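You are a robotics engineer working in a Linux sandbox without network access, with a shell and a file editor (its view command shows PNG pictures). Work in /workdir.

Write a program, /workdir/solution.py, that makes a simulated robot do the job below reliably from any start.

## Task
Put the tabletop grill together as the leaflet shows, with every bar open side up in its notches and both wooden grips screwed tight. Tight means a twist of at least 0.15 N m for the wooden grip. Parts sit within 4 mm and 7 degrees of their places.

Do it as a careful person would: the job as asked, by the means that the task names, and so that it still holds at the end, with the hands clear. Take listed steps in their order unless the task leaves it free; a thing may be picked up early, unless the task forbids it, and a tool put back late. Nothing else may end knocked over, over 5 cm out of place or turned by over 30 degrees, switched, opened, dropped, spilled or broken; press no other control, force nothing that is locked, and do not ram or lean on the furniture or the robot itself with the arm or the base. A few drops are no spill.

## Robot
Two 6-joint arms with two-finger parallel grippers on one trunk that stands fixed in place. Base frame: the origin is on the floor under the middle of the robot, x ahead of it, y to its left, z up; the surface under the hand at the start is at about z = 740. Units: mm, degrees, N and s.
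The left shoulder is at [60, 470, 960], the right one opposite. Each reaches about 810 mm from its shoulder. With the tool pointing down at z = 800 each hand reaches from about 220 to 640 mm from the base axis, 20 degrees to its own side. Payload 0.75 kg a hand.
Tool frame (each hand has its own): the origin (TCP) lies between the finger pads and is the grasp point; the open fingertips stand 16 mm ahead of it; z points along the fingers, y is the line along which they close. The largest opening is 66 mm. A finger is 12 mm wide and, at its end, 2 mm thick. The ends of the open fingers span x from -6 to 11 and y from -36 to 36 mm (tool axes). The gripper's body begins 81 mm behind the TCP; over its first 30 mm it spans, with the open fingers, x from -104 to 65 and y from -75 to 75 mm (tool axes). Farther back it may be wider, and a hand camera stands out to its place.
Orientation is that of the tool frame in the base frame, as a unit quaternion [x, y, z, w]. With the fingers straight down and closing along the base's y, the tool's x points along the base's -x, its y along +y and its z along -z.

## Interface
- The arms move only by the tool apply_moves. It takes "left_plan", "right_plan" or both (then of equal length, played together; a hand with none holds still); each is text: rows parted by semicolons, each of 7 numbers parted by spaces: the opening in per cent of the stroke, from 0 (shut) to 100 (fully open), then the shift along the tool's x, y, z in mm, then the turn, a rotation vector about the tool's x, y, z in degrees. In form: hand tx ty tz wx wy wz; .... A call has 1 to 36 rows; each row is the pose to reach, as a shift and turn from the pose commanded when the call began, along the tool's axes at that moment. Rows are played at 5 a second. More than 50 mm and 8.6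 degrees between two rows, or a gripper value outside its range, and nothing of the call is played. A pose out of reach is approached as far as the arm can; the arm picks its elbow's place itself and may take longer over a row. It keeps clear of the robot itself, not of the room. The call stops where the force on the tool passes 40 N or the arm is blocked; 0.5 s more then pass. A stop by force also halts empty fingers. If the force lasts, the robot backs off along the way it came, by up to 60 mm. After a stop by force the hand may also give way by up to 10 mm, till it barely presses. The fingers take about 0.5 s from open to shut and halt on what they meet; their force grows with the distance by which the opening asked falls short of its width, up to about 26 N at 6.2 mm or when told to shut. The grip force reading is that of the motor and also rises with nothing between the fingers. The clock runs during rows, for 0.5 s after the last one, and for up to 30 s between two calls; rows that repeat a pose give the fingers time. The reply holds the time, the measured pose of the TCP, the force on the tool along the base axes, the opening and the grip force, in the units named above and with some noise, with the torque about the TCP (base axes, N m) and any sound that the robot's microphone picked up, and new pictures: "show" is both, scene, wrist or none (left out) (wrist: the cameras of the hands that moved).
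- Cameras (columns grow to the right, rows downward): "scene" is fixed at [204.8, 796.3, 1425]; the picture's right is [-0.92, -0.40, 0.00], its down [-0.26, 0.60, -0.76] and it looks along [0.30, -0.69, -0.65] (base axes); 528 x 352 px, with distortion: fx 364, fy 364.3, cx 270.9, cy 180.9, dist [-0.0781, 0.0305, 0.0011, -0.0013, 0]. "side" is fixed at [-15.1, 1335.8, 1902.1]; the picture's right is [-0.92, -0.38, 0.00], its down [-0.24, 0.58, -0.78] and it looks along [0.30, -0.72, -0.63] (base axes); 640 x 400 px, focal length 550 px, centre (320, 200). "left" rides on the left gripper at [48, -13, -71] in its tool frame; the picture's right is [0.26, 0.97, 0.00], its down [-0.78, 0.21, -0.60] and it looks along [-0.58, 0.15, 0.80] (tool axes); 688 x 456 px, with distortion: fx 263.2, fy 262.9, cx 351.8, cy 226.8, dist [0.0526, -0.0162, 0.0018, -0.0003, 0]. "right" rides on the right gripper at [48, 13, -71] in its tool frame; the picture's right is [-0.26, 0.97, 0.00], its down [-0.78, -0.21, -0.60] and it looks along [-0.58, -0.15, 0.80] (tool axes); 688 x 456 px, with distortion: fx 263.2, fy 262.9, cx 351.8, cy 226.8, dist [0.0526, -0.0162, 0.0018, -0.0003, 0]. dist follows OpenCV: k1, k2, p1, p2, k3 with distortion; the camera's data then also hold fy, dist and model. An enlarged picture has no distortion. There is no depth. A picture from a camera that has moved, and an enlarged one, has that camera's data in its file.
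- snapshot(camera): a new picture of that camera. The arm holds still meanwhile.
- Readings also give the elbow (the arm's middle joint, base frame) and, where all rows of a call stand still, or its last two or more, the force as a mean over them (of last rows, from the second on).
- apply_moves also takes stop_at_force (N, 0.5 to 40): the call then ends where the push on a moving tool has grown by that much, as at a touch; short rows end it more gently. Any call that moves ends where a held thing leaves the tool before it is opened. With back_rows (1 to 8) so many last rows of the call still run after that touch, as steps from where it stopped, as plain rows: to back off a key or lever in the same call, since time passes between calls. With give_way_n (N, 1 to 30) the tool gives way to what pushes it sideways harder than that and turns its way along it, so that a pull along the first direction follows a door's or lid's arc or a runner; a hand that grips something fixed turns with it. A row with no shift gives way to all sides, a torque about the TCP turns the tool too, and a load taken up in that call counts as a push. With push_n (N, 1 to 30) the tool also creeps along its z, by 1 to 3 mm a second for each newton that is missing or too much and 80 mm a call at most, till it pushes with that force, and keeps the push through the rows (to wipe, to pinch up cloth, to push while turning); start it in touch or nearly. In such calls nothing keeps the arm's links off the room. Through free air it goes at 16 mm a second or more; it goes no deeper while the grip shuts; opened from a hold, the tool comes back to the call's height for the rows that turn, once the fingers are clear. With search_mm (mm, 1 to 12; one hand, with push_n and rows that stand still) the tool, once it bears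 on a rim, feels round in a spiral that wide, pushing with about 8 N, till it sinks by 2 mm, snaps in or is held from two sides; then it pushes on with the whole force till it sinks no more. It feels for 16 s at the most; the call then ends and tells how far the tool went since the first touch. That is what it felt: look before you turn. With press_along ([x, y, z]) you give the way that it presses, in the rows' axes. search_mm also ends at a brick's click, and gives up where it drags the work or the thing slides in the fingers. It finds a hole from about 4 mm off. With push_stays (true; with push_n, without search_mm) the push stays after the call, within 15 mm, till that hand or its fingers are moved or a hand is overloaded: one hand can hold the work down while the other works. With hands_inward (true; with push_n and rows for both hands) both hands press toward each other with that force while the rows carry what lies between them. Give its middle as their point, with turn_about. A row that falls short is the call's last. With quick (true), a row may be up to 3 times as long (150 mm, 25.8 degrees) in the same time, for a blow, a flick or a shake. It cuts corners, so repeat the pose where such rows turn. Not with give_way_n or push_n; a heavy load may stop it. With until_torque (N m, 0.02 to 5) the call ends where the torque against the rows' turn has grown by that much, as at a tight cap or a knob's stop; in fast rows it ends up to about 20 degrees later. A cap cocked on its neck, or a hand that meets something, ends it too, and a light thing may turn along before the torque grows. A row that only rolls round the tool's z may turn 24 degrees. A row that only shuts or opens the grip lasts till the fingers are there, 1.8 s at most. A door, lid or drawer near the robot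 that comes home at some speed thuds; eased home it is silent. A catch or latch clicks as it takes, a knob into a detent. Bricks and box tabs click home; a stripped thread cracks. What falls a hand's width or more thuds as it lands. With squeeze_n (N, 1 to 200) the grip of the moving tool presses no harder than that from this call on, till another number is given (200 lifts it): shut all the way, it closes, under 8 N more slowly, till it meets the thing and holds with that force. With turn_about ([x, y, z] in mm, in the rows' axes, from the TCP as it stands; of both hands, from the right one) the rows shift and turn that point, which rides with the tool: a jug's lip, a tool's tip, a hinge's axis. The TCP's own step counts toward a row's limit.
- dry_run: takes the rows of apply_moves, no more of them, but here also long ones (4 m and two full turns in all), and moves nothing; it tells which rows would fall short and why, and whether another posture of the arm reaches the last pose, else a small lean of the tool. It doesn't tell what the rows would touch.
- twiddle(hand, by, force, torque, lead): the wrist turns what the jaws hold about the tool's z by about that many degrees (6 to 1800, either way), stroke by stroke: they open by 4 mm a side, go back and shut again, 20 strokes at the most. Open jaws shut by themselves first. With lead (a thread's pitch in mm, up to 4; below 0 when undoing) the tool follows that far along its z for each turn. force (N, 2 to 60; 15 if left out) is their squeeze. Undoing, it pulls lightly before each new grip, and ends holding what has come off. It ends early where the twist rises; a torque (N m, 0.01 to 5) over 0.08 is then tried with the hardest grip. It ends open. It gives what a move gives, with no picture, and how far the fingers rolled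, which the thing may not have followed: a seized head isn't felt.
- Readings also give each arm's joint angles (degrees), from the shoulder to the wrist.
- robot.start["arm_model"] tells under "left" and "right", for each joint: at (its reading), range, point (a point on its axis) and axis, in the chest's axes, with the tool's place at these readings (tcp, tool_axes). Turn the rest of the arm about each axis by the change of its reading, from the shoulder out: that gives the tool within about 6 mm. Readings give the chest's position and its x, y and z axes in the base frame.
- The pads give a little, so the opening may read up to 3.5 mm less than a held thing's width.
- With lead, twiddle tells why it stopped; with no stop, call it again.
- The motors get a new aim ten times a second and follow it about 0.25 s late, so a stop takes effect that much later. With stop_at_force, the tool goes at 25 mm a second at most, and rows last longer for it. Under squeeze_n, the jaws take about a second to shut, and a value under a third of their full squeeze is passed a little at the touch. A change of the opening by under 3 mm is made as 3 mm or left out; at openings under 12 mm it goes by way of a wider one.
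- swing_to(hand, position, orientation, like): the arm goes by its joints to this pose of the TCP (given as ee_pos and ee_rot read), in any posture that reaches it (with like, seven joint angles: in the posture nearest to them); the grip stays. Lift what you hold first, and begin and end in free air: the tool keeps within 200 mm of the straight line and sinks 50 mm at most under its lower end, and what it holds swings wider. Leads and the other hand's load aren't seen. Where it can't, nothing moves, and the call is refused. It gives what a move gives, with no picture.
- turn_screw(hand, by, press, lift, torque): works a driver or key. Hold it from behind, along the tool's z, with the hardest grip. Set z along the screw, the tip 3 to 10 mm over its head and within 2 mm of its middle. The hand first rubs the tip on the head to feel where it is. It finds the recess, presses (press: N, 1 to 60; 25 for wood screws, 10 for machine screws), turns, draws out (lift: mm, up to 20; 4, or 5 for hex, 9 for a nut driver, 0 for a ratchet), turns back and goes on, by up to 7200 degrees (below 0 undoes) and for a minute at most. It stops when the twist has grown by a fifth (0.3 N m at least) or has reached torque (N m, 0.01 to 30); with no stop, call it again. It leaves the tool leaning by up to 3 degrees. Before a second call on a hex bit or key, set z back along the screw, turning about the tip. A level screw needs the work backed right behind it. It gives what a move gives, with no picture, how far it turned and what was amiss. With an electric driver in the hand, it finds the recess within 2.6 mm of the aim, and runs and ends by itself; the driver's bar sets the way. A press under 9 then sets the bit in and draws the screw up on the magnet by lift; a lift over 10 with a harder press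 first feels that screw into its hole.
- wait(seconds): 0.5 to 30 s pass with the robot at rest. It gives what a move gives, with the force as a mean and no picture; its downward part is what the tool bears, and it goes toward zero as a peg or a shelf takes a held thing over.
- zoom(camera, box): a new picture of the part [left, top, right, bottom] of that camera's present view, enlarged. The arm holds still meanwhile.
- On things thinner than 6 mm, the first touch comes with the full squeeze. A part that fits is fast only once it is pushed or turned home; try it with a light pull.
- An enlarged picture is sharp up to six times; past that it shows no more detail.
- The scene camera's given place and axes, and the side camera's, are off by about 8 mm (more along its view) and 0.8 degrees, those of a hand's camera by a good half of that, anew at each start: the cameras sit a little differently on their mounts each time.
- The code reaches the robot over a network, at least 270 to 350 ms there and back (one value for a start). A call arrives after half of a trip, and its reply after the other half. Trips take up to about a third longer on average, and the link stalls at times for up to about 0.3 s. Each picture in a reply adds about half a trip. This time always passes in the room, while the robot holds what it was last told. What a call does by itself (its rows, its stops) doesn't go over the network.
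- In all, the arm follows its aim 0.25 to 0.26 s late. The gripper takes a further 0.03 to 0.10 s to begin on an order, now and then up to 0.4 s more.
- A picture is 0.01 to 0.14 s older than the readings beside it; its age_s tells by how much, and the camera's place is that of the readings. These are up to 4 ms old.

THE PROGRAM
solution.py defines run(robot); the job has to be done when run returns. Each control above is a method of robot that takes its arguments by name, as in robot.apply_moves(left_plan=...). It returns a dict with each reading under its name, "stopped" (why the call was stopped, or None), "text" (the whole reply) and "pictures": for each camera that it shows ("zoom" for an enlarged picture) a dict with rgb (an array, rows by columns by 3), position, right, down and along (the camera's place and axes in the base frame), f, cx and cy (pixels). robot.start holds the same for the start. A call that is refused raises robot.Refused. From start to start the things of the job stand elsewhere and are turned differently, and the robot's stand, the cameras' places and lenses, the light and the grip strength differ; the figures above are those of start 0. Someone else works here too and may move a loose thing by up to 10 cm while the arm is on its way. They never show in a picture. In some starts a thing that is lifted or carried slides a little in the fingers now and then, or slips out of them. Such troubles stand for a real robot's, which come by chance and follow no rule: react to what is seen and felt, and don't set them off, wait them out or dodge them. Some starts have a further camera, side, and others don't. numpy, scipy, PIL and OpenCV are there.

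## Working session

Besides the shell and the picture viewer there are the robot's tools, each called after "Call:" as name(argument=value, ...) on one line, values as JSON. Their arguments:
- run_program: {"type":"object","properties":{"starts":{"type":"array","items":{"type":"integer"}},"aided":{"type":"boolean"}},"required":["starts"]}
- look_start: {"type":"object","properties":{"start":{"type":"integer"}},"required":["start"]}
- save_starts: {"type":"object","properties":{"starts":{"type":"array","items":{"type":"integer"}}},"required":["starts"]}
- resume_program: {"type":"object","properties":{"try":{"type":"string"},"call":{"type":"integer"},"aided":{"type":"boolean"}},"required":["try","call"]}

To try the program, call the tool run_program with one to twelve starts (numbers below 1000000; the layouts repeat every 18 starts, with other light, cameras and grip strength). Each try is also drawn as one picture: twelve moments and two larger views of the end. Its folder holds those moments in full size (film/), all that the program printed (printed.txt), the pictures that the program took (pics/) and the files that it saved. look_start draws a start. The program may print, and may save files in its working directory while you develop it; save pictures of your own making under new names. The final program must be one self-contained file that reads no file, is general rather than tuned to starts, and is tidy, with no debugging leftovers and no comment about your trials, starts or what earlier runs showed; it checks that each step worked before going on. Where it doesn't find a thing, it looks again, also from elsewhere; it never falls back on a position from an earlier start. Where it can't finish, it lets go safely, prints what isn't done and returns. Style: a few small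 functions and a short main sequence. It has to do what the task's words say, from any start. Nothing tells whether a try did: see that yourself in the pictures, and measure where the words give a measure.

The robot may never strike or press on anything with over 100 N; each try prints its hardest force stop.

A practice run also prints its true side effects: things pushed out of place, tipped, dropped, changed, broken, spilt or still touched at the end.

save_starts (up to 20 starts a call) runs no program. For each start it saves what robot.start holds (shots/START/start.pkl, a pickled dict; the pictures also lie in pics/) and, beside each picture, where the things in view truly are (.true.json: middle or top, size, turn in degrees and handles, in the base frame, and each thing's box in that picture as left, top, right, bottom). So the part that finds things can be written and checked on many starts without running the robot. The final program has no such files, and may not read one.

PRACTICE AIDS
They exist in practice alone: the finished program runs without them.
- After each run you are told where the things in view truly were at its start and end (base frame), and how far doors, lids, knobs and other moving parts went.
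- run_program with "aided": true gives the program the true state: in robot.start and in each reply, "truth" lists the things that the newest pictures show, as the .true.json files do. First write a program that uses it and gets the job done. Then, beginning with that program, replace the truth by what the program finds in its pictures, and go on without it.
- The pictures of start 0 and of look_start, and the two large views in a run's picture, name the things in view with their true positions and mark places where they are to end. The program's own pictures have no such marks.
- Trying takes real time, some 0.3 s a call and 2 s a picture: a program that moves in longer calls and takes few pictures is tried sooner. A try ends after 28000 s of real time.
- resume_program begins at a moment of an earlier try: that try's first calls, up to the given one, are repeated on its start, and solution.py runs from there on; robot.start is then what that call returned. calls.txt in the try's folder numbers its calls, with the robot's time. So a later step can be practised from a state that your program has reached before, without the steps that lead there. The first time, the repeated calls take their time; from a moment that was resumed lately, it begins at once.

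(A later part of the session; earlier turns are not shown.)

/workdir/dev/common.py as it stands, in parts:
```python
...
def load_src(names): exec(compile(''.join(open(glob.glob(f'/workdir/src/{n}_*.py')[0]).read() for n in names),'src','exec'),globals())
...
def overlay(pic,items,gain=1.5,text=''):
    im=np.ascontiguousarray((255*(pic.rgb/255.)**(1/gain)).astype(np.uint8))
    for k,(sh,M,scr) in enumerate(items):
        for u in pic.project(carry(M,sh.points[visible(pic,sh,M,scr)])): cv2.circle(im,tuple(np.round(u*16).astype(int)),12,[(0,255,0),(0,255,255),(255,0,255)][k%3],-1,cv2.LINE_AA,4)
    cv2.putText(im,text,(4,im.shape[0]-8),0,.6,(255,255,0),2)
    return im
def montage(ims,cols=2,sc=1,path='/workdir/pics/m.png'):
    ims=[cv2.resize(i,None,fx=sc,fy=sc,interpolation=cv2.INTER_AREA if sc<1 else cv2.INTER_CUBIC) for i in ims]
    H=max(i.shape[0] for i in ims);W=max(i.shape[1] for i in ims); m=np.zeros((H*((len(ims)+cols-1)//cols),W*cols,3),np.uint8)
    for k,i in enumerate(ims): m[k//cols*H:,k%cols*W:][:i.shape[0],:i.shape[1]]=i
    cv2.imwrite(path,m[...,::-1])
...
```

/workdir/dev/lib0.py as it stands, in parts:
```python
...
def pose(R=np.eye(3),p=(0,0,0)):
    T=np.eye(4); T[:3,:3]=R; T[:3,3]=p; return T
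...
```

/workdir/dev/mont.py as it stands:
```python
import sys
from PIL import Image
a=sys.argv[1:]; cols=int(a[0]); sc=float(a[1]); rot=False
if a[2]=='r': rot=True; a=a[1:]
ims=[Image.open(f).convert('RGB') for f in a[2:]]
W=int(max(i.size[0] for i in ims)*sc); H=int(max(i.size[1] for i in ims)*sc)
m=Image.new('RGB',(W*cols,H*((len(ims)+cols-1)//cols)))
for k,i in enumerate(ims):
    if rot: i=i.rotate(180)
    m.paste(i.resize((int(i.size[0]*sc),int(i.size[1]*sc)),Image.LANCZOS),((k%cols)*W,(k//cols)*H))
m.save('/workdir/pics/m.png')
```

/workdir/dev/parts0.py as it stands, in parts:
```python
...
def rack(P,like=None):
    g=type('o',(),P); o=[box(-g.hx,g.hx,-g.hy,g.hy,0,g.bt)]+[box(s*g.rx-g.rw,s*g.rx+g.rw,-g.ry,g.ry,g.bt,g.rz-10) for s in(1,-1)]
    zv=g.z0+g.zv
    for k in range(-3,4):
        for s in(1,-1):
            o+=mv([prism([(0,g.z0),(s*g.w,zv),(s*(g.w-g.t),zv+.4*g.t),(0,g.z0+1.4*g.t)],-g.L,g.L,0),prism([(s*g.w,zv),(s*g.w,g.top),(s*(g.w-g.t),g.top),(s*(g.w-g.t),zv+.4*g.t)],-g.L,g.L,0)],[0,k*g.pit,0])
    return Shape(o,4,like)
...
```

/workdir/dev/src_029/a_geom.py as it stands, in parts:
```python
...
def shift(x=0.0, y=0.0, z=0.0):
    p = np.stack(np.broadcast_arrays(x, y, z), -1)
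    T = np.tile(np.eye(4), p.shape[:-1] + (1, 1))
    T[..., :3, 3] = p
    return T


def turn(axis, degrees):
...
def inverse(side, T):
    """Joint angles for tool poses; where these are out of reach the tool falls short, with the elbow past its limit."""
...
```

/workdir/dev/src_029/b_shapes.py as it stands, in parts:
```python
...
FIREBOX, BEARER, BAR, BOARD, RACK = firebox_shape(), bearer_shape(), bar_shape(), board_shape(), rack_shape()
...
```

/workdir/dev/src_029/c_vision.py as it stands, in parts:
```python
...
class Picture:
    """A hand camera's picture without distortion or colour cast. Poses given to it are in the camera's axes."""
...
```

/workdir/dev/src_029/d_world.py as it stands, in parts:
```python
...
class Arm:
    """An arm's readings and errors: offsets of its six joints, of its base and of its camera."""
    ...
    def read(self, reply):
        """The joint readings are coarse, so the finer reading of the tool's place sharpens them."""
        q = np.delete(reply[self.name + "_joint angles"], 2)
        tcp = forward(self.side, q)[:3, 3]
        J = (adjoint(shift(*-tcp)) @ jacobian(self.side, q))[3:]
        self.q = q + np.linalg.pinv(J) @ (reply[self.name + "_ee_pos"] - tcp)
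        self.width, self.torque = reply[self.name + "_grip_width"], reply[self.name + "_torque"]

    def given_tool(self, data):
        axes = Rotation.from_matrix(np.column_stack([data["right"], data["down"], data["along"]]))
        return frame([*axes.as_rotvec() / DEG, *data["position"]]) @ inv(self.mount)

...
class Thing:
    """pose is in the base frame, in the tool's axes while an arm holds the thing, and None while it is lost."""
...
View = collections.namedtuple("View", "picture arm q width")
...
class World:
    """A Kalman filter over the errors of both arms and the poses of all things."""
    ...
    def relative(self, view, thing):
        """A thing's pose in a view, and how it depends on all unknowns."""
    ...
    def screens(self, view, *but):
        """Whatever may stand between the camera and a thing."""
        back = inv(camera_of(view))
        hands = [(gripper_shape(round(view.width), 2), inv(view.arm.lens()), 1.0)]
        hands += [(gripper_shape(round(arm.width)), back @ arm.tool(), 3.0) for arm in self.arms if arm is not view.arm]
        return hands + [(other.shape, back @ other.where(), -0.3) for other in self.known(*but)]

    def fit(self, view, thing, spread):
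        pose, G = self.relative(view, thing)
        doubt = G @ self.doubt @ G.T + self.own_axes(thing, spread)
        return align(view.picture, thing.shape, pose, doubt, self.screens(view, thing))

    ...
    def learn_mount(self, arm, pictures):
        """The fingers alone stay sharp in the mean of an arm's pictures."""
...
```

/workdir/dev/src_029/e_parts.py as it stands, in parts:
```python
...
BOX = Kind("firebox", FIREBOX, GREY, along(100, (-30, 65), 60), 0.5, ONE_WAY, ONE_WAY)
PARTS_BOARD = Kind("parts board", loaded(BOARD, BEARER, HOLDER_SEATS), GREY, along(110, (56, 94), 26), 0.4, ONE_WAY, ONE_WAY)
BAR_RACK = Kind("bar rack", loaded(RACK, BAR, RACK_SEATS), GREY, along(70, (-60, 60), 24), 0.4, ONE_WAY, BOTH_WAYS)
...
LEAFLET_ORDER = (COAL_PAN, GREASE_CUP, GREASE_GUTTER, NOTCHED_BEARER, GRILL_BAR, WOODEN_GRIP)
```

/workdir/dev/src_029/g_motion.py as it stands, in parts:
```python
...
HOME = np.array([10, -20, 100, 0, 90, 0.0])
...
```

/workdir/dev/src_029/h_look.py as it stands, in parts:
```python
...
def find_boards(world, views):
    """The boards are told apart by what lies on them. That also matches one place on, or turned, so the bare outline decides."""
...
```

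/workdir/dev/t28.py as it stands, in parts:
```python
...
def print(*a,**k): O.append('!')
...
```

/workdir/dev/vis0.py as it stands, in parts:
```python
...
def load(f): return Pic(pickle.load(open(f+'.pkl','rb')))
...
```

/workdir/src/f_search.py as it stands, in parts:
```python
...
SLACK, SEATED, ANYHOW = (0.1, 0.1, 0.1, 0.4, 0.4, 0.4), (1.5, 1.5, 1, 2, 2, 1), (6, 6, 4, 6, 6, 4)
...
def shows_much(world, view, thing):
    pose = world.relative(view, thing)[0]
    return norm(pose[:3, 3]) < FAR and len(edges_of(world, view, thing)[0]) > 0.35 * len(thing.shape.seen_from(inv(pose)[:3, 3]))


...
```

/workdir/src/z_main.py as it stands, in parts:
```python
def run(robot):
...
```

```bash
cd /workdir; R=runs/030_start112; grep -a "FOUND\|rack2" $R/log.txt | grep -a "FOUND\|relocated\|REEX" | cut -c1-120; grep -a "  see " $R/log.txt | grep -a "rack2" | awk '{s=$1" "$2" "$5" "$6" "$7; for(i=7;i<=NF;i++) if($i ~ /rack2|bar/) s=s" "$i; print s}' | cut -c1-220 | tail -32; awk '/\[ 474/{f=1} f' $R/log.txt | cut -c1-200 | sed -n 4,42p; python3 dev/mont.py 2 1 $R/v0437.jpg $R/v0448.jpg $R/v0451.jpg $R/v0454.jpg
```

```text
[  61   191] FOUND firebox0 c=[409.9   6.3 787.5] yaw=-23.5 tilt=0.0
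[  61   191] FOUND board1 c=[ 397.4 -299.8  749.7] yaw=-0.1 tilt=0.0
[  61   191] FOUND rack2 c=[397.9 337.1 751. ] yaw=151.7 tilt=0.0
[  61   191] FOUND pan3 c=[ 343.3 -407.7  767.8] yaw=97.8 tilt=0.2
[  61   191] FOUND cup4 c=[ 436.3 -345.6  765.5] yaw=174.1 tilt=0.0
[  61   191] FOUND gutter5 c=[ 397.3 -285.2  756.7] yaw=179.9 tilt=0.2
[  61   191] FOUND bearer6 c=[ 397.6 -243.5  766.8] yaw=-0.0 tilt=0.3
[  61   191] FOUND bearer7 c=[ 397.6 -205.6  766.9] yaw=0.0 tilt=0.6
[  61   191] FOUND bar8 c=[424.7 386.2 763.3] yaw=151.6 tilt=0.5
[  61   191] FOUND bar9 c=[370.2 286.2 762.2] yaw=151.5 tilt=0.3
[  61   191] FOUND bar10 c=[384.1 312.2 762. ] yaw=151.6 tilt=0.2
[  61   191] FOUND bar11 c=[413.3 366.3 759.6] yaw=151.5 tilt=1.0
[  61   191] FOUND bar12 c=[400.7 342.7 758.9] yaw=151.5 tilt=3.5
[  61   191] FOUND bar13 c=[440.3 415.2 760.3] yaw=151.4 tilt=0.7
[  61   191] FOUND bar14 c=[358.2 265.8 760.6] yaw=151.5 tilt=0.4
[  61   191] FOUND grip15 c=[ 522.4 -384.4  774.6] yaw=-0.0 tilt=0.2
[  61   191] FOUND grip16 c=[ 541.9 -327.9  762.8] yaw=-43.6 tilt=89.7
[ 61 61 left f424 rack2:192/0.75/2.9 bar8:495/0.55/2.8 bar9!:384/0.47/2.4 bar10!:395/0.46/2.6 bar11!:382/0.54/0.6 bar12:388/0.65/3.1 bar13!:396/0.45/3.2
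[ 64 64 left f275 rack2!:116/0.22/2.3 bar8:93/0.70/2.5 bar9:235/0.73/0.8 bar10:258/0.66/0.4 bar11!:119/0.52/0.7 bar12:290/0.70/2.6 bar13:130/0.58/0.4 bar14:219/0.64/2.1
[ 78 78 left f275 rack2!:35/0.02/0.1 bar14!:29/0.41/0.6
[ 81 81 right f275 rack2!:47/0.13/0.2 bar9:135/0.64/1.6 bar10:88/0.70/0.5 bar14:230/0.84/0.2
[ 99 99 right f275 rack2:227/0.48/0.3 bar9:169/0.90/0.1 bar10:164/0.80/0.5 bar12:64/0.88/0.1 bar14:347/0.82/0.2
[ 121 121 right f275 rack2:175/0.73/0.5 bar8:273/0.93/0.6 bar9:176/0.73/0.1 bar10:355/0.91/0.9 bar11:278/0.90/0.5 bar12:417/0.58/0.4 bar13!:501/0.53/1.6 bar14:212/0.80/0.5
[ 152 150 right f275 rack2!:109/0.15/0.1 bar8:249/0.57/0.5 bar9:158/0.97/0.8 bar10:175/0.90/0.2 bar11:234/0.66/0.1 bar12:195/0.80/0.3 bar13!:249/0.38/0.4 bar14:263/0.78/0.1
[ 217 217 left f430 rack2!:74/0.11/0.2 bar9!:43/0.29/0.2 bar14:99/0.70/0.6
[ 220 220 right f508 rack2:87/0.41/0.3 bar9:119/0.70/0.7 bar14:359/0.92/0.5
[ 256 256 left f430 rack2!:32/0.00/0.0
[ 304 304 left f420 rack2!:39/0.00/0.1
[ 307 307 right f475 rack2:160/0.51/0.5 bar8:109/0.66/0.1 bar9:222/0.70/0.9 bar10:357/0.81/0.9 bar11:125/0.61/0.7 bar12:295/0.59/0.3 bar14:407/0.93/1.0
[ 380 380 right f432 rack2:43/0.72/0.4 bar8:173/0.75/0.8 bar9:112/0.74/0.4 bar10:190/0.91/0.7 bar11:161/0.93/0.5 bar12:219/0.80/0.4 bar13:217/0.91/0.2 bar14!:65/0.51/0.0
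[ 425 425 left f459 rack2:30/0.41/0.2
[ 428 428 right f491 rack2:155/0.54/0.7 bar9:405/0.92/3.5 bar10:340/0.85/0.4 bar11:104/0.77/0.2 bar12:280/0.67/1.1 bar14!:395/0.37/1.9
[ 437 437 left f275 rack2:63/0.73/1.3 bar8:280/0.64/0.8 bar9:104/0.66/1.4 bar10:107/0.63/0.7 bar11!:163/0.30/1.2 bar12!:122/0.40/0.9 bar13:297/0.68/0.5
[ 448 448 left f420 rack2:234/0.68/3.0 bar8!:388/0.49/1.0 bar9:224/0.86/0.5 bar10:337/0.72/0.6 bar11!:388/0.46/0.5 bar12!:384/0.30/1.8 bar14!:154/0.49/0.2
[ 451 451 left f478 rack2:122/0.47/0.4 bar8:387/0.63/2.1 bar10!:133/0.17/0.1 bar11!:452/0.27/3.0 bar12:446/0.74/1.4
[ 454 454 left f507 rack2:184/0.42/4.2 bar8:390/0.71/1.9 bar9:366/0.82/2.1 bar10:501/0.79/0.4 bar11:253/0.63/0.9 bar12:256/0.75/0.8 bar14:130/0.86/1.0
[ 457 457 left f275 rack2!:96/0.11/0.1 bar8:340/0.72/0.6 bar9:143/0.97/0.6 bar10:276/0.71/0.3 bar11!:166/0.31/0.7 bar12:144/0.78/0.2 bar13:389/0.66/0.7 bar14:126/0.96/0.2
[ 474 474 right f501 rack2!:78/0.38/0.1 bar8!:59/0.47/0.1 bar9!:28/0.36/0.1 bar11!:61/0.22/0.1 bar13!:360/0.36/13.9 bar14!:55/0.48/0.0
[ 477 477 right f486 rack2!:136/0.06/0.1 bar8:274/0.74/1.1 bar9:85/0.64/0.2 bar10:165/0.75/0.3 bar11:254/0.85/0.0 bar12:205/0.74/0.2 bar13!:486/0.38/25.3 bar14!:68/0.54/0.1
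[ 474   945]     held bar13 [0.   0.18 0.   0.26 0.   3.6 ] c=[397.6  34.1 864.9] yaw=-141.9 tilt=0.3 seat3 [ 0.27  0.09 -0.36 -0.71  2.51 18.3 ] sd [ 1.26 10.82  1.26  6.9   0.48  6.78]
[ 474   945]   see 474 right f501 bar13!:369/0.38/18.0
[ 474   945]     held bar13 [0.   0.18 0.   0.26 0.   3.6 ] c=[397.6  34.1 864.9] yaw=-141.9 tilt=0.3 seat3 [ 0.27  0.09 -0.36 -0.71  2.51 18.3 ] sd [ 1.26 10.82  1.26  6.9   0.48  6.78]
[ 475   949]     move right 4 err [-0.03 -1.01  2.58] 0.74 dq [-0.05 -0.67  0.61 -0.23 -0.31 -0.59] F [-11.8, -5.9, 0.2] w 65.5
[ 477   950]   see 477 right f486 firebox0:344/0.73/0.4 rack2!:136/0.06/0.1 pan3:398/0.92/0.2 gutter5:216/0.82/0.3 bearer6:152/0.99/0.2 bearer7:161/0.72/0.1 bar8:274/0.74/1.1 bar9:85/0.64/0.2 bar10:16
[ 477   950]     held bar13 [0.   0.18 0.   0.26 0.   3.6 ] c=[397.8  34.1 864.5] yaw=-141.9 tilt=0.2 seat3 [ 0.2   0.1  -0.33 -0.89  2.62 17.91] sd [ 1.26 10.82  1.26  6.9   0.48  6.78]
[ 477   950]   see 471 left f275 bar13!:85/0.02/41.4
[ 477   950]     held bar13 [0.   0.18 0.   0.26 0.   3.6 ] c=[397.8  34.1 864.5] yaw=-141.9 tilt=0.2 seat3 [ 0.2   0.1  -0.33 -0.89  2.62 17.91] sd [ 1.61 14.73  1.61  9.21  0.53  9.06]
[ 477   950]   see 477 right f486 bar13!:508/0.43/35.0
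[ 477   950]     held bar13 [0.   0.18 0.   0.26 0.   3.6 ] c=[397.8  34.1 864.5] yaw=-141.9 tilt=0.2 seat3 [ 0.2   0.1  -0.33 -0.89  2.62 17.91] sd [ 1.61 14.73  1.61  9.21  0.53  9.06]
[ 480   968]     move right 42 err [-0.5  -0.   -4.57] 0.39 dq [-0.05  0.15  0.44  0.33 -0.39  0.38] F [-1.5, 8.0, 4.8] w 65.5
[ 482   969]   see 482 right f776 firebox0:315/0.66/1.8 pan3:171/0.82/0.7 cup4:80/0.88/0.4 gutter5:295/0.85/0.2 bearer6:113/0.96/0.1 bearer7:154/0.90/0.2 bar13!:429/0.33/5.3
[ 482   969]     held bar13 [0.   0.18 0.   0.26 0.   3.6 ] c=[397.9  34.7 862.5] yaw=-141.9 tilt=0.1 seat3 [-0.04  0.14 -0.29 -1.22  2.27 15.91] sd [ 1.61 14.73  1.61  9.21  0.53  9.06]
[ 482   969]   see 471 left f275 bar13!:90/0.11/54.9
[ 482   969]     held bar13 [0.   0.18 0.   0.26 0.   3.6 ] c=[397.9  34.7 862.5] yaw=-141.9 tilt=0.1 seat3 [-0.04  0.14 -0.29 -1.22  2.27 15.91] sd [ 1.89 17.8   1.89 11.05  0.58 10.86]
[ 482   969]   see 482 right f776 bar13!:416/0.36/4.3
[ 482   969]     held bar13 [0.   0.18 0.   0.26 0.   3.6 ] c=[397.9  34.7 862.5] yaw=-141.9 tilt=0.1 seat3 [-0.04  0.14 -0.29 -1.22  2.27 15.91] sd [ 1.89 17.8   1.89 11.05  0.58 10.86]
[ 482   969] insert bar13 c=[397.9  34.7 862.5] yaw=-141.9 tilt=0.1 seat3 [-0.04  0.14 -0.29 -1.22  2.27 15.91]
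[ 483   971]     nudge left moved [-1.18  0.99  3.81] err [ 1.29 -0.05  3.85] max 1.7 elbow 58 F [12.4, -16.8, 0.2]
[ 484   972]     nudge left moved [-1.8  -0.46 -1.97] err [-0.74 -0.69  1.81] max 1.1 elbow 58 F [11.9, -16.5, 0.2]
[ 485   973]     nudge left moved [-0.68  0.6  -0.8 ] err [-1.48 -0.11  0.99] max 1.8 elbow 59 F [11.4, -17.5, -0.6]
[ 486   974]     nudge left moved [1.31 1.27 1.01] err [-0.06  1.01  2.05] max 1.3 elbow 59 F [9.2, -12.4, -1.4]
[ 487   975]     nudge left moved [-0.   -0.91 -2.46] err [0.07 0.42 2.06] max 0.9 elbow 59 F [-9.4, 14.7, -1.1]
[ 488   976]     nudge left moved [ 0.4  -0.68 -4.61] err [ 0.32 -0.2  -0.17] max 0.7 elbow 58 F [-9.9, 13.3, -0.1]
[ 489   977]     nudge left moved [ 0.19 -0.71 -3.81] err [ 0.57 -0.93  0.71] max 1.1 elbow 59 F [1.8, -2.3, 3.8]
[ 490   978]     nudge left moved [-0.95  1.71 -5.2 ] err [-0.45  0.88 -0.73] max 1.1 elbow 60 F [2.5, -3.1, 3.8]
[ 491   980]     nudge left moved [-0.2  -0.31 -3.81] err [-0.64  0.52  0.69] max 0.8 elbow 60 F [2.1, -2.2, 4.9]
[ 492   981]     nudge left moved [ 0.69 -0.81 -4.51] err [ 0.06 -0.34 -0.01] max 0.4 elbow 60 F [1.1, -2.6, 4.1]
[ 493   982]     nudge left moved [ 0.24  1.45 -7.27] err [ 0.5   1.13 -2.7 ] max 1.3 elbow 61 F [2.8, -3.0, 3.0]
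[ 493   982] inserted -13.7 bar13 [  0.2    0.26   0.02  -1.09  -0.58 -13.67]
[ 493   982] let_go c=[396.   36.8 832.9] yaw=-141.6 tilt=0.3 seat3 [  0.2    0.26   0.02  -1.09  -0.58 -13.67]
[ 495   985]     move left 6 err [-0.29  0.49  0.24] 0.14 dq [ 0.   -0.26  0.43 -0.03 -0.29  0.1 ] F [0.6, 0.6, -6.3] w 11.2
[ 496   987]     move left 3 err [-1.66 -0.49  2.67] 0.33 dq [ 0.08 -0.4   0.19  0.25  0.01 -0.01] F [-1.7, 1.3, -5.4] w 65.9
[ 500   990]   see 498 left f275 firebox0:340/0.62/0.8 board1!:192/0.36/0.6 pan3:387/0.81/0.4 gutter5!:230/0.54/0.1 bearer6:153/0.83/0.2 bearer7:116/0.81/0.3 grip15:50/0.65/0.4 grip16!:69/0.49/0.9
[ 500   990]   see 500 right f786 firebox0:394/0.73/0.5 pan3:257/0.91/0.7 cup4:80/0.88/0.2 gutter5:325/0.86/0.0 bearer6:207/0.93/0.3 bearer7:184/0.84/0.3
[ 500   990]   hunt bar13 2 lost
[ 500   990]   hunt bar13 8 lost
[ 500   990]   hunt bar13 3 lost
[ 500   990]   hunt bar13 10 lost
```

View /workdir/pics/m.png

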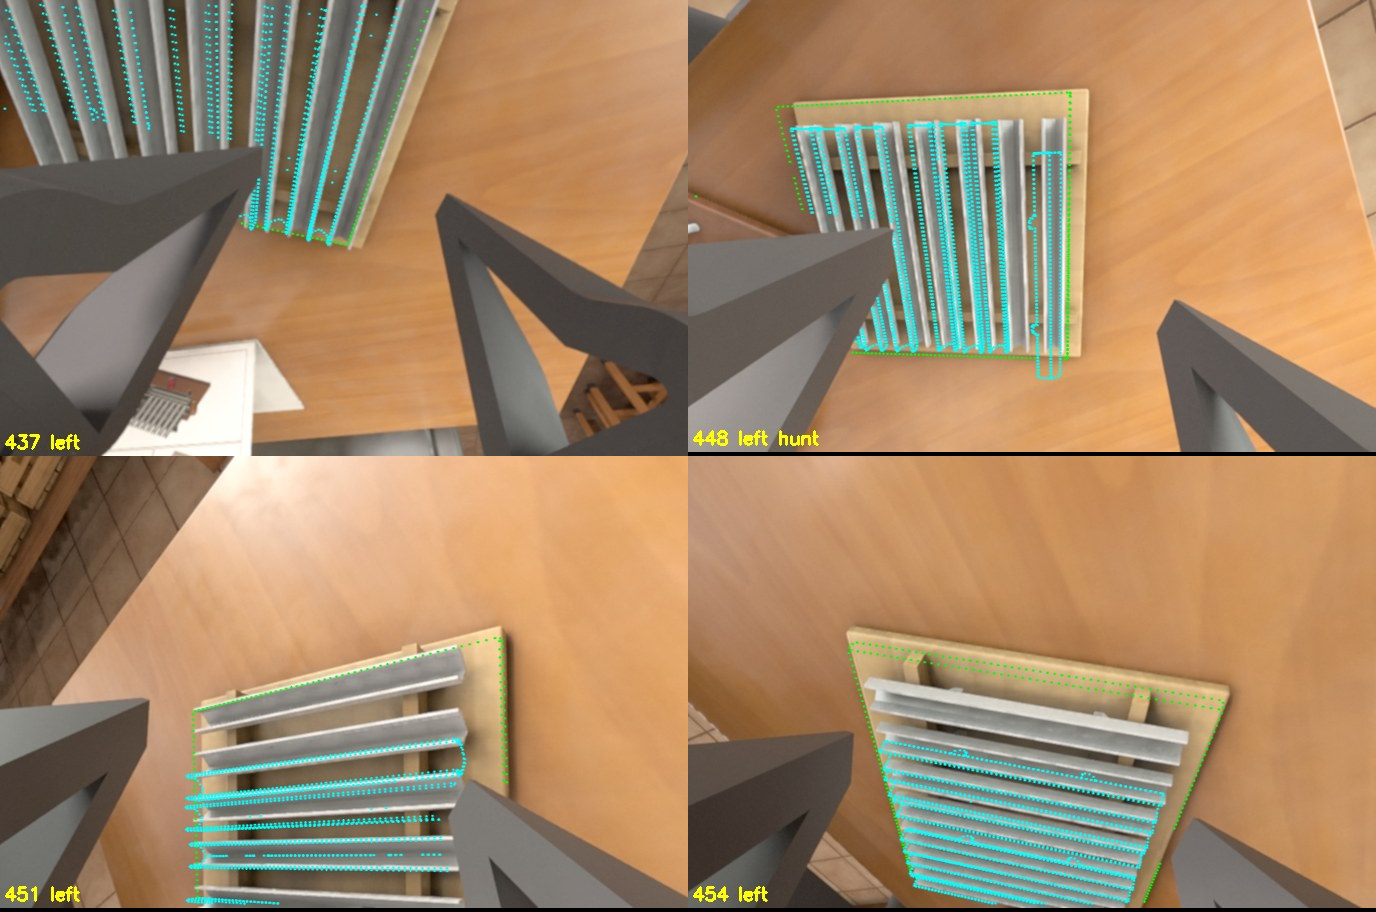

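```bash
cd /workdir; R=runs/030_start112; cat dev/rp.py; sed -n '1,/FOUND firebox/p' $R/log.txt | grep -av "    move" | cut -c1-210 | head -50; cat src/d_world.py | sed -n 95,219p
```

```text
# offline replay of the pictures of a run, with poses from its log
import re
def parse(run):
    d=f'/workdir/runs/{run}/'; s=int(run.split('start')[1])
    calls=[int(l.split()[0]) for l in open(d+'calls.txt') if l.split()[-1] in('snapshot','zoom')]
    files=[f for f in sorted(glob.glob(d+'pics/*.json'),key=lambda f:int(f.split('/')[-1].split('_')[0])) if not f.split('/')[-1].startswith('000') and 'true' not in f]
    assert len(calls)==len(files),(len(calls),len(files))
    L=open(d+'log.txt').read().splitlines()
    who={int(m[1]):m[2] for l in L for m in [re.search(r'see (\d+) (\w+)',l)] if m}
    start=pickle.load(open(f'/workdir/shots/{s}/start.pkl','rb'))
    arms=[Arm(n,start) for n in('left','right')]
    kinds=[BOX,PARTS_BOARD,BAR_RACK]+[k for k in LEAFLET_ORDER for _ in k.seats]
    w=World(None,arms,[Thing(k) for k in kinds]); w.board.kind=PARTS_BOARD._replace(shape=BOARD,tint=ANY_COLOUR); w.rack.kind=BAR_RACK._replace(shape=RACK,tint=ANY_COLOUR)
    def view(n):
        f=files[calls.index(n)]; data=json.load(open(f)); data['rgb']=cv2.imread(f[:-4]+'png')[...,::-1].copy()
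        a=arms[(who.get(n) or f.split('_')[-1][:-5])=='right']
        v=View(Picture(data,a.cast),a,inverse(a.side,shift(*-a.bias)@a.given_tool(data)),66); v.picture.n=n; return v
    def state(n):
        for a in arms:
            a.q=HOME.copy(); a.errors=np.array(next(m[1] for l in L for m in [re.search(r'\] '+a.name+r' \[(.*)\]',l)] if m).split(),float)
            w.doubt[a.slot,a.slot]=a.first_doubt()*0.03
        for t in w.things: t.pose=None
        for l in L:
            m=re.match(r'\[\s*(\d+)\s+\d+\] (FOUND|relocated|PUT|pick) [a-z]+(\d+) c=\[(.*?)\] yaw=(\S+) tilt=(\S+)',l)
            if m and (int(m[1])<n or m[2]=='FOUND'):
                t=w.things[int(m[3])]
                if float(m[6])<10 and m[2]!='pick':
                    w.put(t,shift(*map(float,m[4].split()))@turn('z',float(m[5]))@shift(*-t.shape.middle),(.02,.02,.5,2,2,.05) if not t.kind.grasps else SEATED)
                else: t.pose=None
        w.table=np.concatenate([carry(b.pose,b.shape.corners)[:,:2] for b in w.things[:3] if b.pose is not None]); w.barriers=leaflet_room(w.box); w.table=np.concatenate([w.table,w.table*(0,1)+(float(next(l for l in L if '] edge ' in l).split()[-1]),0)])
        return w
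    return calls,view,state
[  27    50]   hunt firebox0 24 c=[410.3  10.6 787.5] yaw=-23.5 tilt=0.0
[  27    50]   hunt rack2 9 c=[403.4 351.8 756. ] yaw=150.7 tilt=0.0
[  27    50]   hunt rack2 6 c=[398.8 338.2 751. ] yaw=151.4 tilt=0.0
[  27    50]   hunt board1 21 c=[ 398.5 -298.3  762.5] yaw=-0.2 tilt=0.0
[  27    50]   hunt board1 24 c=[ 398.2 -298.4  749.8] yaw=-0.2 tilt=0.0
[  27    50]   hunt bearer6 2 c=[ 398.8 -242.3  766.6] yaw=-0.3 tilt=0.2
[  27    50]   hunt bearer7 1 c=[ 398.4 -204.5  767.5] yaw=-0.1 tilt=0.7
[  27    50]   hunt bar8 7 c=[427.5 390.5 761.2] yaw=151.4 tilt=0.6
[  27    50]   hunt bar9 6 c=[370.8 287.3 761.4] yaw=151.3 tilt=0.2
[  27    50]   hunt bar10 5 c=[384.6 313.3 761. ] yaw=151.5 tilt=0.1
[  27    50]   hunt bar11 4 c=[413.7 367.1 758.9] yaw=151.4 tilt=1.0
[  27    50]   hunt bar12 3 c=[399.6 340.8 759.1] yaw=151.4 tilt=1.0
[  27    50]   hunt bar13 2 c=[440.5 415.7 760.1] yaw=151.4 tilt=0.8
[  27    50]   hunt bar14 1 lost
[  27    50]   hunt grip15 2 c=[ 522.6 -383.8  773.6] yaw=-0.1 tilt=0.1
[  27    50]   hunt grip16 1 lost
[  27    50] FIND pan3 (np.float64(398.2304489241466), np.float64(-298.36614396908794))
[  27    50] FIND cup4 (np.float64(398.2304489241466), np.float64(-298.36614396908794))
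[  27    50] FIND gutter5 (np.float64(398.2304489241466), np.float64(-298.36614396908794))
[  27    50] FIND bar14 (np.float64(397.84400302909364), np.float64(337.91129753458245))
[  27    50] FIND grip16 (np.float64(397.32615988066306), np.float64(-298.82590239970995))
[  30    85]   see 30 right f415 firebox0:148/0.81/0.5 board1:230/0.92/0.4 bearer6:251/0.84/0.4 bearer7:261/0.94/0.1 grip15:53/0.68/0.5
[  30    85]   hunt pan3 1 lost
[  30    85]   hunt cup4 1 lost
[  30    85]   hunt gutter5 1 lost
[  30    85]   hunt bar14 8 lost
[  30    85]   hunt grip16 3 lost
[  30    85]   hunt pan3 3 c=[ 343.1 -407.8  766.3] yaw=97.9 tilt=0.9
[  30    85] VERIFY pan3 [ 343.03 -408.1   747.56] 1.0
[  33    94]   see 33 right f520 board1:193/0.74/0.7 grip15!:29/0.48/0.6
[  36   101]   see 36 right f527 board1:279/0.66/0.8 bearer6:165/0.80/0.2 bearer7:79/0.72/0.6
[  36   101]   hunt pan3 7 c=[ 343.1 -407.4  768.1] yaw=97.7 tilt=0.2
[  36   101] verified True c=[ 343.1 -407.4  768.1] yaw=97.7 tilt=0.2
[  36   101]   hunt cup4 3 c=[ 436.5 -346.   764.9] yaw=-5.3 tilt=0.1
[  36   101] VERIFY cup4 [ 436.45 -345.97  747.94] 1.0
[  39   113]   see 39 right f641 board1:28/0.85/0.4 pan3:66/0.99/0.1
[  42   118]   see 42 right f669 pan3:97/0.99/0.5
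[  42   118]   hunt cup4 11 c=[ 436.3 -345.4  765.4] yaw=173.6 tilt=0.0
[  42   118] verified True c=[ 436.3 -345.4  765.4] yaw=173.6 tilt=0.0
[  42   118]   hunt gutter5 3 c=[ 397.3 -285.2  756.2] yaw=180.0 tilt=0.0
[  42   118] VERIFY gutter5 [ 397.32 -285.19  748.  ] 1.0
[  45   134]   see 45 right f518 firebox0:188/0.97/0.2 board1:157/0.91/0.8 pan3:200/0.96/0.5 cup4:154/0.87/0.6 bearer6:218/0.93/0.6 bearer7:209/0.87/0.3 grip15:96/0.93/0.8
[  48   139]   see 48 right f571 firebox0:277/0.87/0.8 board1:148/0.74/0.5 pan3:214/0.86/0.3 cup4:154/0.94/0.2 bearer6:249/0.91/0.1 bearer7:251/0.92/0.4
[  48   139]   hunt gutter5 21 c=[ 397.4 -284.6  756.5] yaw=179.9 tilt=0.2
[  48   139] verified True c=[ 397.4 -284.6  756.5] yaw=179.9 tilt=0.2
[  48   139]   hunt bar14 3 lost
[  48   139]   hunt grip16 3 lost
[  51   159]   see 51 right f514 board1:243/0.80/0.9 pan3:454/0.81/0.3 cup4:160/0.86/0.1 gutter5:425/0.74/0.2 bearer6:254/0.92/0.1 bearer7:254/0.81/0.1 grip15:86/0.80/0.4
[  51   159]   hunt bar14 8 lost
[  51   159]   hunt grip16 3 lost


View = collections.namedtuple("View", "picture arm q width")


def camera_of(view):
    return view.arm.tool(view.q) @ view.arm.lens()


class World:
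    """A Kalman filter over the errors of both arms and the poses of all things."""

    def __init__(self, robot, arms, things):
        self.robot, self.arms, self.things, self.barriers, self.table = robot, arms, things, [], None
        self.box, self.board, self.rack = things[:3]
        self.tries = collections.Counter()
        ends = np.cumsum([18] * len(arms) + [6] * len(things))
        for member, first, end in zip(arms + things, [0, *ends], ends):
            member.slot = slice(first, end)
        self.doubt = np.eye(ends[-1])
        for arm in arms:
            self.doubt[arm.slot, arm.slot] = arm.first_doubt()

    def known(self, *but):
        return [thing for thing in self.things if thing.pose is not None and thing not in but]

    def riders(self, board):
        """The parts that stand on a board, or in the firebox."""
        parts = [thing for thing in self.known() if thing.kind.grasps and not thing.holder and not board.kind.grasps]
        return [part for part in parts if board.bears(part.pose)]

    def other(self, arm):
        return self.arms[arm is self.arms[0]]

    def save(self):
        return self.doubt.copy(), [arm.errors.copy() for arm in self.arms], [thing.pose for thing in self.things]

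    def restore(self, saved):
        self.doubt = saved[0].copy()
        for arm, errors in zip(self.arms, saved[1]):
            arm.errors = errors.copy()
        for thing, pose in zip(self.things, saved[2]):
            thing.pose = pose

    def put(self, thing, pose, spread):
        """Starts anew on a thing's pose; spread is along the base's axes, or the tool's for a held thing."""
        thing.pose, thing.misses = pose, 0
        self.doubt[thing.slot] = self.doubt[:, thing.slot] = 0
        self.doubt[thing.slot, thing.slot] = self.own_axes(thing, spread)

    def loosen(self, thing, spread):
        """Allows that a thing has moved, together with what stands on it."""
        G = np.zeros((len(self.doubt), 6))
        for other in [thing] + self.riders(thing):
            G[other.slot] = adjoint(inv(other.pose) @ thing.pose)
        self.doubt += G @ self.own_axes(thing, spread) @ G.T

    def drift(self, arm, travelled):
        """An arm's errors are not quite the same in another posture."""
        joints = slice(arm.slot.start, arm.slot.start + 6)
        self.doubt[joints, joints] += variance([0.03, 0.04, 0.04, 0.1, 0.1, 0.1]) * min(1, travelled.max() / 40)

    def own_axes(self, thing, spread):
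        middle = carry(thing.pose, thing.shape.middle[None])[0]
        A = adjoint(inv(thing.pose) @ shift(*middle))
        return A @ variance(spread) @ A.T

    def relative(self, view, thing):
        """A thing's pose in a view, and how it depends on all unknowns."""
        camera, G = camera_of(view), np.zeros((6, len(self.doubt)))
        place = view.arm.tool(view.q) @ thing.pose if thing.holder is view.arm else thing.where()
        A = adjoint(inv(place))
        G[:, thing.slot] = np.eye(6)
        G[:, view.arm.slot][:, 12:] = -A @ adjoint(camera)
        if thing.holder is not view.arm:
            G[:, view.arm.slot] -= A @ view.arm.tool_slopes(view.q)
            if thing.holder:
                G[:, thing.holder.slot] += A @ thing.holder.tool_slopes(thing.holder.q)
        return inv(camera) @ place, G

    def screens(self, view, *but):
        """Whatever may stand between the camera and a thing."""
        back = inv(camera_of(view))
        hands = [(gripper_shape(round(view.width), 2), inv(view.arm.lens()), 1.0)]
        hands += [(gripper_shape(round(arm.width)), back @ arm.tool(), 3.0) for arm in self.arms if arm is not view.arm]
        return hands + [(other.shape, back @ other.where(), -0.3) for other in self.known(*but)]

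    def fit(self, view, thing, spread):
        pose, G = self.relative(view, thing)
        doubt = G @ self.doubt @ G.T + self.own_axes(thing, spread)
        return align(view.picture, thing.shape, pose, doubt, self.screens(view, thing))

    def learn(self, view, thing, fit, spread=None):
        """Takes a fit in. One that contradicts what was known shows that the thing has moved by up to spread."""
        H, noise, total = fit.information, self.own_axes(thing, (0.05, 0.05, 0.05, 0.2, 0.2, 0.2)), 0
        pose, G = self.relative(view, thing)
        gap = step_of(inv(pose) @ fit.pose)
        if spread and gap @ solve(np.eye(6) + H @ (G @ self.doubt @ G.T + noise), H @ gap) > 20:
            self.loosen(thing, spread)
        for _ in range(3):
            gain = self.doubt @ G.T @ inv(np.eye(6) + H @ (G @ self.doubt @ G.T + noise))
            change = gain @ (fit.pull + H @ (gap + (G * total).sum(1))) - total
            total = total + change
            for arm in self.arms:
                arm.errors += change[arm.slot]
            for other in self.known():
                other.pose = other.pose @ frame(change[other.slot])
            shrink = gain @ H @ G @ self.doubt
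            pose, G = self.relative(view, thing)
            gap = step_of(inv(pose) @ fit.pose)
        self.doubt -= (shrink + shrink.T) / 2

    def learn_mount(self, arm, pictures):
        """The fingers alone stay sharp in the mean of an arm's pictures."""
        picture = copy.copy(pictures[0])
        picture.log = np.log(np.mean([np.exp(p.log) for p in pictures], 0))
        mount = slice(arm.slot.start + 12, arm.slot.stop)
        A = adjoint(arm.mount)
        fit = max((align(picture, FINGERS, inv(arm.mount @ shift(z=z)), A @ self.doubt[mount, mount] @ A.T)
                   for z in (-8, 0, 8)), key=lambda fit: fit.quality)
        arm.errors[12:] = step_of(inv(fit.pose @ arm.mount))
        self.doubt[mount, mount] = variance((0.25, 0.25, 0.25, 0.35, 0.35, 0.4))
        return fit.quality > 0.65
```

Call:
save_starts(starts=[108,111,112,114,115,117,122,123])

```text
shots/108: start.pkl, pics/000_scene.true.json, pics/000_right.true.json, pics/000_left.true.json, pics/000_side.true.json
shots/111: start.pkl, pics/000_scene.true.json, pics/000_right.true.json, pics/000_left.true.json, pics/000_side.true.json
shots/112: start.pkl, pics/000_scene.true.json, pics/000_right.true.json, pics/000_left.true.json, pics/000_side.true.json
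shots/114: start.pkl, pics/000_scene.true.json, pics/000_right.true.json, pics/000_left.true.json, pics/000_side.true.json
shots/115: start.pkl, pics/000_scene.true.json, pics/000_right.true.json, pics/000_left.true.json, pics/000_side.true.json
shots/117: start.pkl, pics/000_scene.true.json, pics/000_right.true.json, pics/000_left.true.json, pics/000_side.true.json
shots/122: start.pkl, pics/000_scene.true.json, pics/000_right.true.json, pics/000_left.true.json, pics/000_side.true.json
shots/123: start.pkl, pics/000_scene.true.json, pics/000_right.true.json, pics/000_left.true.json, pics/000_side.true.json
```

```bash
cd /workdir/dev; cat > sv2.py <<'E'
# the survey of a run, replayed
def survey_views(run):
    d=f'/workdir/runs/{run}/'; s=int(run.split('start')[1])
    files=[f for f in sorted(glob.glob(d+'pics/*.json'),key=lambda f:int(f.split('/')[-1].split('_')[0])) if not f.split('/')[-1].startswith('000') and 'true' not in f][:8]
    start=pickle.load(open(f'/workdir/shots/{s}/start.pkl','rb')); arms=[Arm(n,start) for n in('left','right')]
    w=World(None,arms,[Thing(k) for k in [BOX,PARTS_BOARD,BAR_RACK]+[k for k in LEAFLET_ORDER for _ in k.seats]]); views=[]
    for a in arms:
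        own=[]
        for f in files:
            if f.endswith(a.name+'.json'):
                data=json.load(open(f)); data['rgb']=cv2.imread(f[:-4]+'png')[...,::-1].copy()
                own.append(View(Picture(data,a.cast),a,inverse(a.side,shift(*-a.bias)@a.given_tool(data)),66))
        w.learn_mount(a,[v.picture for v in own]); views+=own; a.q=HOME.copy()
    return w,views
E
cat > t67.py <<'E'
exec(open('common.py').read()); load_src('abcdefghijkl'); exec(open('sv2.py').read())
np.set_printoptions(precision=1,suppress=True)
w,views=survey_views('030_start112')
_c=confirm
def confirm(world,thing,pose,spread,vs,needed):
    e=_c(world,thing,pose,spread,vs,needed)
    if thing is w.rack: print(thing.shape is RACK,pose[:2,3],'->',thing.pose[:2,3],round(e),[(f.count,round(f.quality,2)) for v in vs for f in [shows_much(w,v,thing) and w.fit(v,thing,SLACK)] if f])
    return e
find_boards(w,views)
P=shift(402,349,740)@turn('z',151); w.rack.pose=w.rack.pose
ims=[overlay(v.picture,[(RACK,w.relative(v,w.rack)[0],w.screens(v,w.rack))]) for v in views[:4]]
montage(ims,2,1)
E
python3 t67.py; grep -n "^RACK\|^BOARD" -A2 ../src/b_shapes.py; sed -n 60,137p ../src/c_vision.py
```

```text
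False [396.6 354.3] -> [399.  354.4] 1159 [(1445, np.float32(0.61)), (1697, np.float32(0.74))]
False [410.7 380.7] -> [413.3 380.7] 856 [(1593, np.float32(0.55)), (1749, np.float32(0.61))]
False [401.2 353.7] -> [399.5 354.2] 1099 [(1697, np.float32(0.74)), (1446, np.float32(0.6))]
False [421.1 374.7] -> [414.  380.1] 811 [(1593, np.float32(0.53)), (1749, np.float32(0.62))]
False [410.3 362.6] -> [399.9 354.6] 1097 [(1697, np.float32(0.74)), (1446, np.float32(0.6))]
False [403.7 348.5] -> [399.6 354. ] 1090 [(1698, np.float32(0.74)), (1446, np.float32(0.6))]
False [ 369.8 -171.8] -> [ 370.2 -174.1] 0 [(710, np.float32(0.32)), (847, np.float32(0.15)), (781, np.float32(0.14)), (914, np.float32(0.16))]
False [ 368.4 -179.4] -> [ 367.3 -178.7] 0 [(756, np.float32(0.38)), (819, np.float32(0.17)), (756, np.float32(0.15)), (956, np.float32(0.16))]
False [814.6 -50.9] -> [814.6 -50.9] 0 [(1081, np.float32(0.2)), (1704, np.float32(0.06)), (1431, np.float32(0.07))]
False [ 364.9 -176.6] -> [ 366.5 -177.9] 0 [(758, np.float32(0.35)), (838, np.float32(0.13)), (769, np.float32(0.14)), (935, np.float32(0.15))]
True [413.2 380.8] -> [399.3 354.1] 228 [(185, np.float32(1.0)), (310, np.float32(0.65))]
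True [399.  354.4] -> [398.6 352.7] 229 [(185, np.float32(1.0)), (310, np.float32(0.67))]
True [384.9 327.9] -> [397.9 351.4] 231 [(185, np.float32(1.0)), (310, np.float32(0.67))]
True [413.2 380.8] -> [399.9 354.6] 249 [(310, np.float32(0.7)), (185, np.float32(1.0))]
True [399.  354.4] -> [399.3 353.1] 252 [(310, np.float32(0.71)), (185, np.float32(1.0))]
True [384.9 327.9] -> [398.1 351.2] 247 [(310, np.float32(0.69)), (185, np.float32(1.0))]
        across = pixels[:, None] + normals[:, None] * steps[:, None]
        profile = np.mean([self.at(self.log, across + t * normals[:, None, ::-1] * (1, -1), cv2.BORDER_REPLICATE)
                           for t in (-3, -1.5, 0, 1.5, 3)], 0)
        slope = norm(profile[:, 2:] - profile[:, :-2], axis=2)
        peaks = (slope[:, 1:-1] >= slope[:, :-2]) & (slope[:, 1:-1] > slope[:, 2:])
        best = (np.minimum(slope[:, 1:-1], 0.3) * peaks * np.exp(-2 * (steps[2:-2] / reach) ** 2)).argmax(1)
        rows = np.arange(len(best))
        a, b, c = (slope[rows, best + k] for k in range(3))
        offset = steps[2:-2][best] + np.clip(0.5 * (a - c) / (a - 2 * b + c - 1e-9), -0.5, 0.5)
        return offset, np.clip((b - 0.025) / 0.1, 0, 1) * peaks[rows, best]

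    def slopes(self, pose, points):
        """How the pixels of a shape's points move with a small step of the shape."""
        moved = carry(pose @ frame(1e-3 * np.eye(6)), points)
        return np.moveaxis(self.project(moved) - self.project(carry(pose, points)), 0, -1) * 1e3


def unhidden(picture, points, screens):
    """Indices of the points that the picture shows; screens are (shape, pose, margin) that may hide them."""
    shown = np.flatnonzero(picture.shows(points))
    for screen, place, margin in screens:
        own, eye = carry(inv(place), points[shown]), inv(place)[:3, 3]
        near = np.flatnonzero(norm(np.cross(unit(own - eye), screen.middle - eye), axis=1) < screen.radius + margin)
        if len(near):
            shown = np.delete(shown, near[screen.hides(own[near], eye, margin)])
    return shown


def visible(picture, shape, pose, screens):
    shown = shape.seen_from(inv(pose)[:3, 3])
    return shown[unhidden(picture, carry(pose, shape.points[shown]), screens)]


def sweep(picture, shape, shown, pose, doubt):
    """Tries many poses drawn with the covariance doubt, then ever closer round the best ones."""
    shown = shown[:160]
    points, root = carry(pose, shape.points[shown]), np.linalg.cholesky(doubt)
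    pixels, normals = picture.project(points), picture.normals(points, shape.along[shown] @ pose[:3, :3].T)
    moves = (picture.slopes(pose, shape.points[shown]) @ root).astype(np.float32)
    spread = np.sqrt((moves ** 2).sum((1, 2)).mean())
    draws, scale = np.zeros((1, 6)), 1.3
    while scale * spread > 0.5:
        blur = np.clip(np.round(scale * spread / 3) / 2, 0.5, 4)
        children = np.repeat(draws, (int(min(3000, 300 * spread)) if len(draws) == 1 else 750) // len(draws), 0)
        draws = np.concatenate([draws, children + scale * RANDOM.normal(size=children.shape)])
        shifted = pixels + (draws.astype(np.float32) @ moves.reshape(-1, 6).T).reshape(len(draws), -1, 2)
        score = picture.rate(shifted, normals, blur)
        score -= 0.006 * abs(score.max()) * (draws ** 2).sum(1)
        draws, scale = draws[np.argsort(-score)[:25]], scale * 0.45
    return pose @ frame(root @ draws[0]), norm(moves @ draws[0], axis=1).mean()


def align(picture, shape, pose, doubt, screens=()):
    """Fits a shape's edges near a pose; None where too little of it shows."""
    start, prior, moved = pose, inv(doubt), np.inf
    for share in (1, 0.15, 0):
        if moved > 2:
            shown = visible(picture, shape, pose, screens)
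        if len(shown) < 12:
            return None
        if share and moved > 8:
            pose, moved = sweep(picture, shape, shown, pose, share * doubt)
    for reach in (4, 3, 3):
        points = carry(pose, shape.points[shown])
        normals = picture.normals(points, shape.along[shown] @ pose[:3, :3].T)
        offset, clarity = picture.nearest_edges(picture.project(points), normals, reach)
        J = np.einsum("ni,nij->nj", normals, picture.slopes(pose, shape.points[shown]))
        scale = picture.focal[0] / points[:, 2]
        trust, step = clarity * np.minimum(1, 0.6 * scale) / (6 + scale ** 2), np.zeros(6)
        for _ in range(3):
            weight = trust / (1 + ((offset - J @ step) / (0.4 * reach)) ** 2) ** 2
            information, pull = J.T @ (J * weight[:, None]), J.T @ (weight * offset)
            step = solve(information + prior, pull - prior @ step_of(inv(start) @ pose))
        pose = pose @ frame(step)
    met = clarity * (abs(offset - J @ step) < 1 + 0.15 * scale)
    return Fit(pose, met.mean(), len(shown), information, pull - information @ step)
```

View /workdir/pics/m.png

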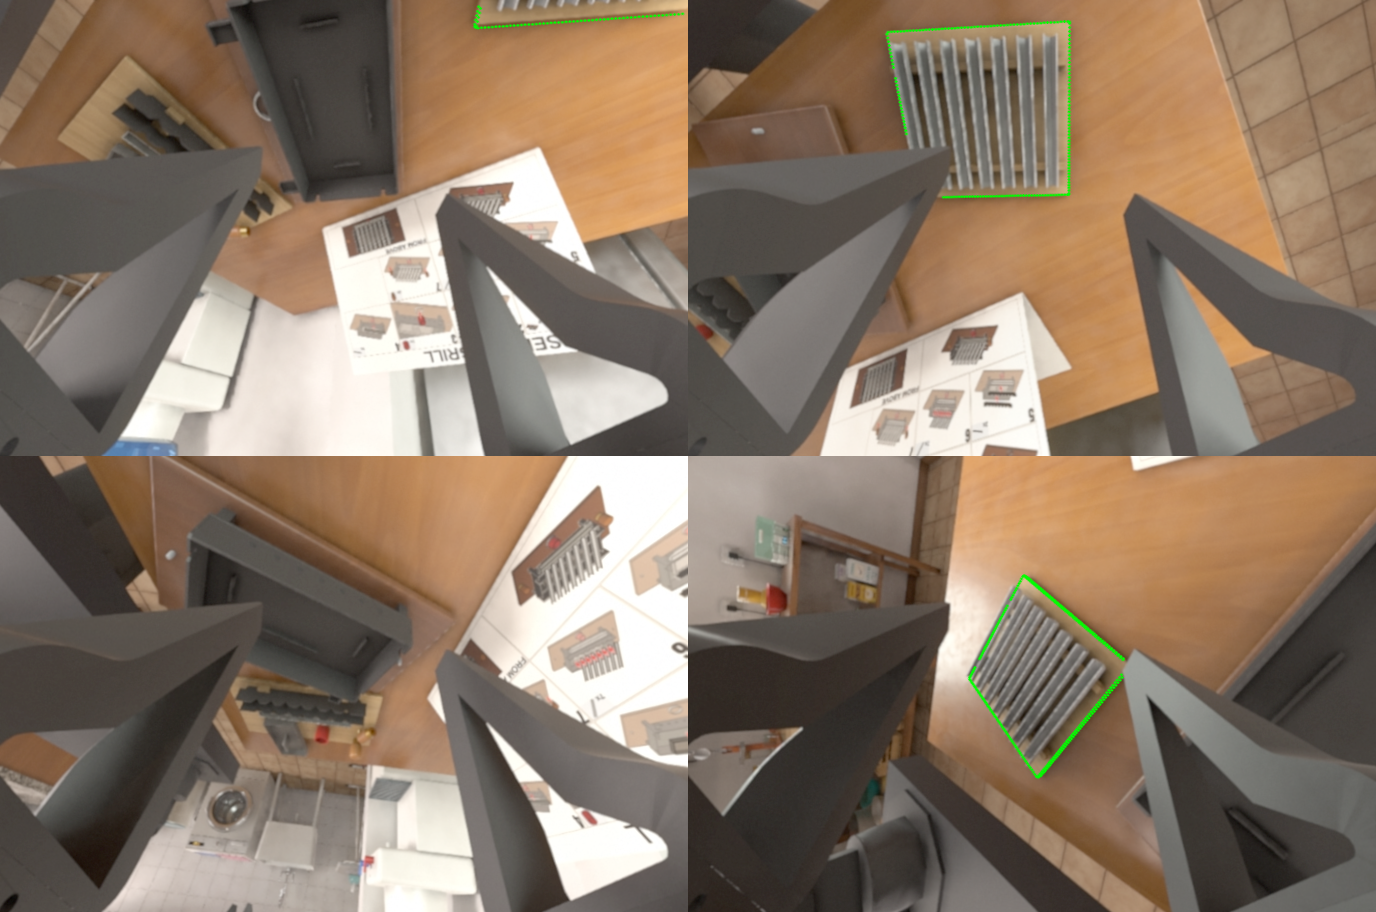

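```bash
cd /workdir/dev; grep -a "\] left \[\|\] right \[" ../runs/030_start112/log.txt; cat > t67.py <<'E'
exec(open('common.py').read()); load_src('abcdefghijkl'); exec(open('sv2.py').read())
np.set_printoptions(precision=1,suppress=True,linewidth=200)
_c=confirm; rows=[]
def confirm(world,thing,pose,spread,vs,needed):
    e=_c(world,thing,pose,spread,vs,needed)
    if thing is w.rack and thing.shape is RACK: rows.append((pose[:2,3],thing.pose[:2,3],round(e),[(f.count,round(float(f.quality),2)) for v in vs for f in [shows_much(w,v,thing) and w.fit(v,thing,SLACK)] if f]))
    return e
for seed in range(int(sys.argv[1]),int(sys.argv[2])):
    RANDOM=np.random.default_rng(seed); rows.clear(); t0=time.time()
    w,views=survey_views('030_start112'); find_boards(w,views)
    print(seed,'box',w.box.pose[:2,3],'rack',w.rack.pose[:2,3],w.arms[0].errors,[[round(float(f.quality),2) if f else None for v in views[:4] for f in [w.fit(v,t,SLACK)]] for t in (w.box,w.rack)],round(time.time()-t0),flush=True)
    if abs(w.rack.pose[1,3]-352)>5: [print('    ',*r) for r in rows]
E
(python3 t67.py 1 9 > /tmp/d1.txt &); python3 t67.py 9 17 > /tmp/d2.txt; sleep 5; cat /tmp/d1.txt /tmp/d2.txt; cd ..; R=runs/030_start112;  python3 dev/mont.py 2 1 $R/v0061.jpg $R/v0064.jpg $R/v0121.jpg $R/v0428.jpg
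```

```text
[  61   191] left [ 1.76  0.47 -0.74 -2.61  0.32 -0.07  0.18  0.04 -0.   -2.13  0.91 -0.53 -0.42  0.38 -0.01 -0.79  1.27 -1.55]
[  61   191] right [-0.34 -0.13  0.26  1.02  0.41 -0.4  -0.09 -0.1  -0.    0.17 -4.53  0.16  0.13  0.14 -0.03  1.49  2.5   7.96]
Still running in the background as job /tmp/bash_jobs.1000/eb1b12d51747 (pid 3716).
```

View /workdir/pics/m.png

```text
The path /workdir/pics/m.png does not exist. Please provide a valid path.
```

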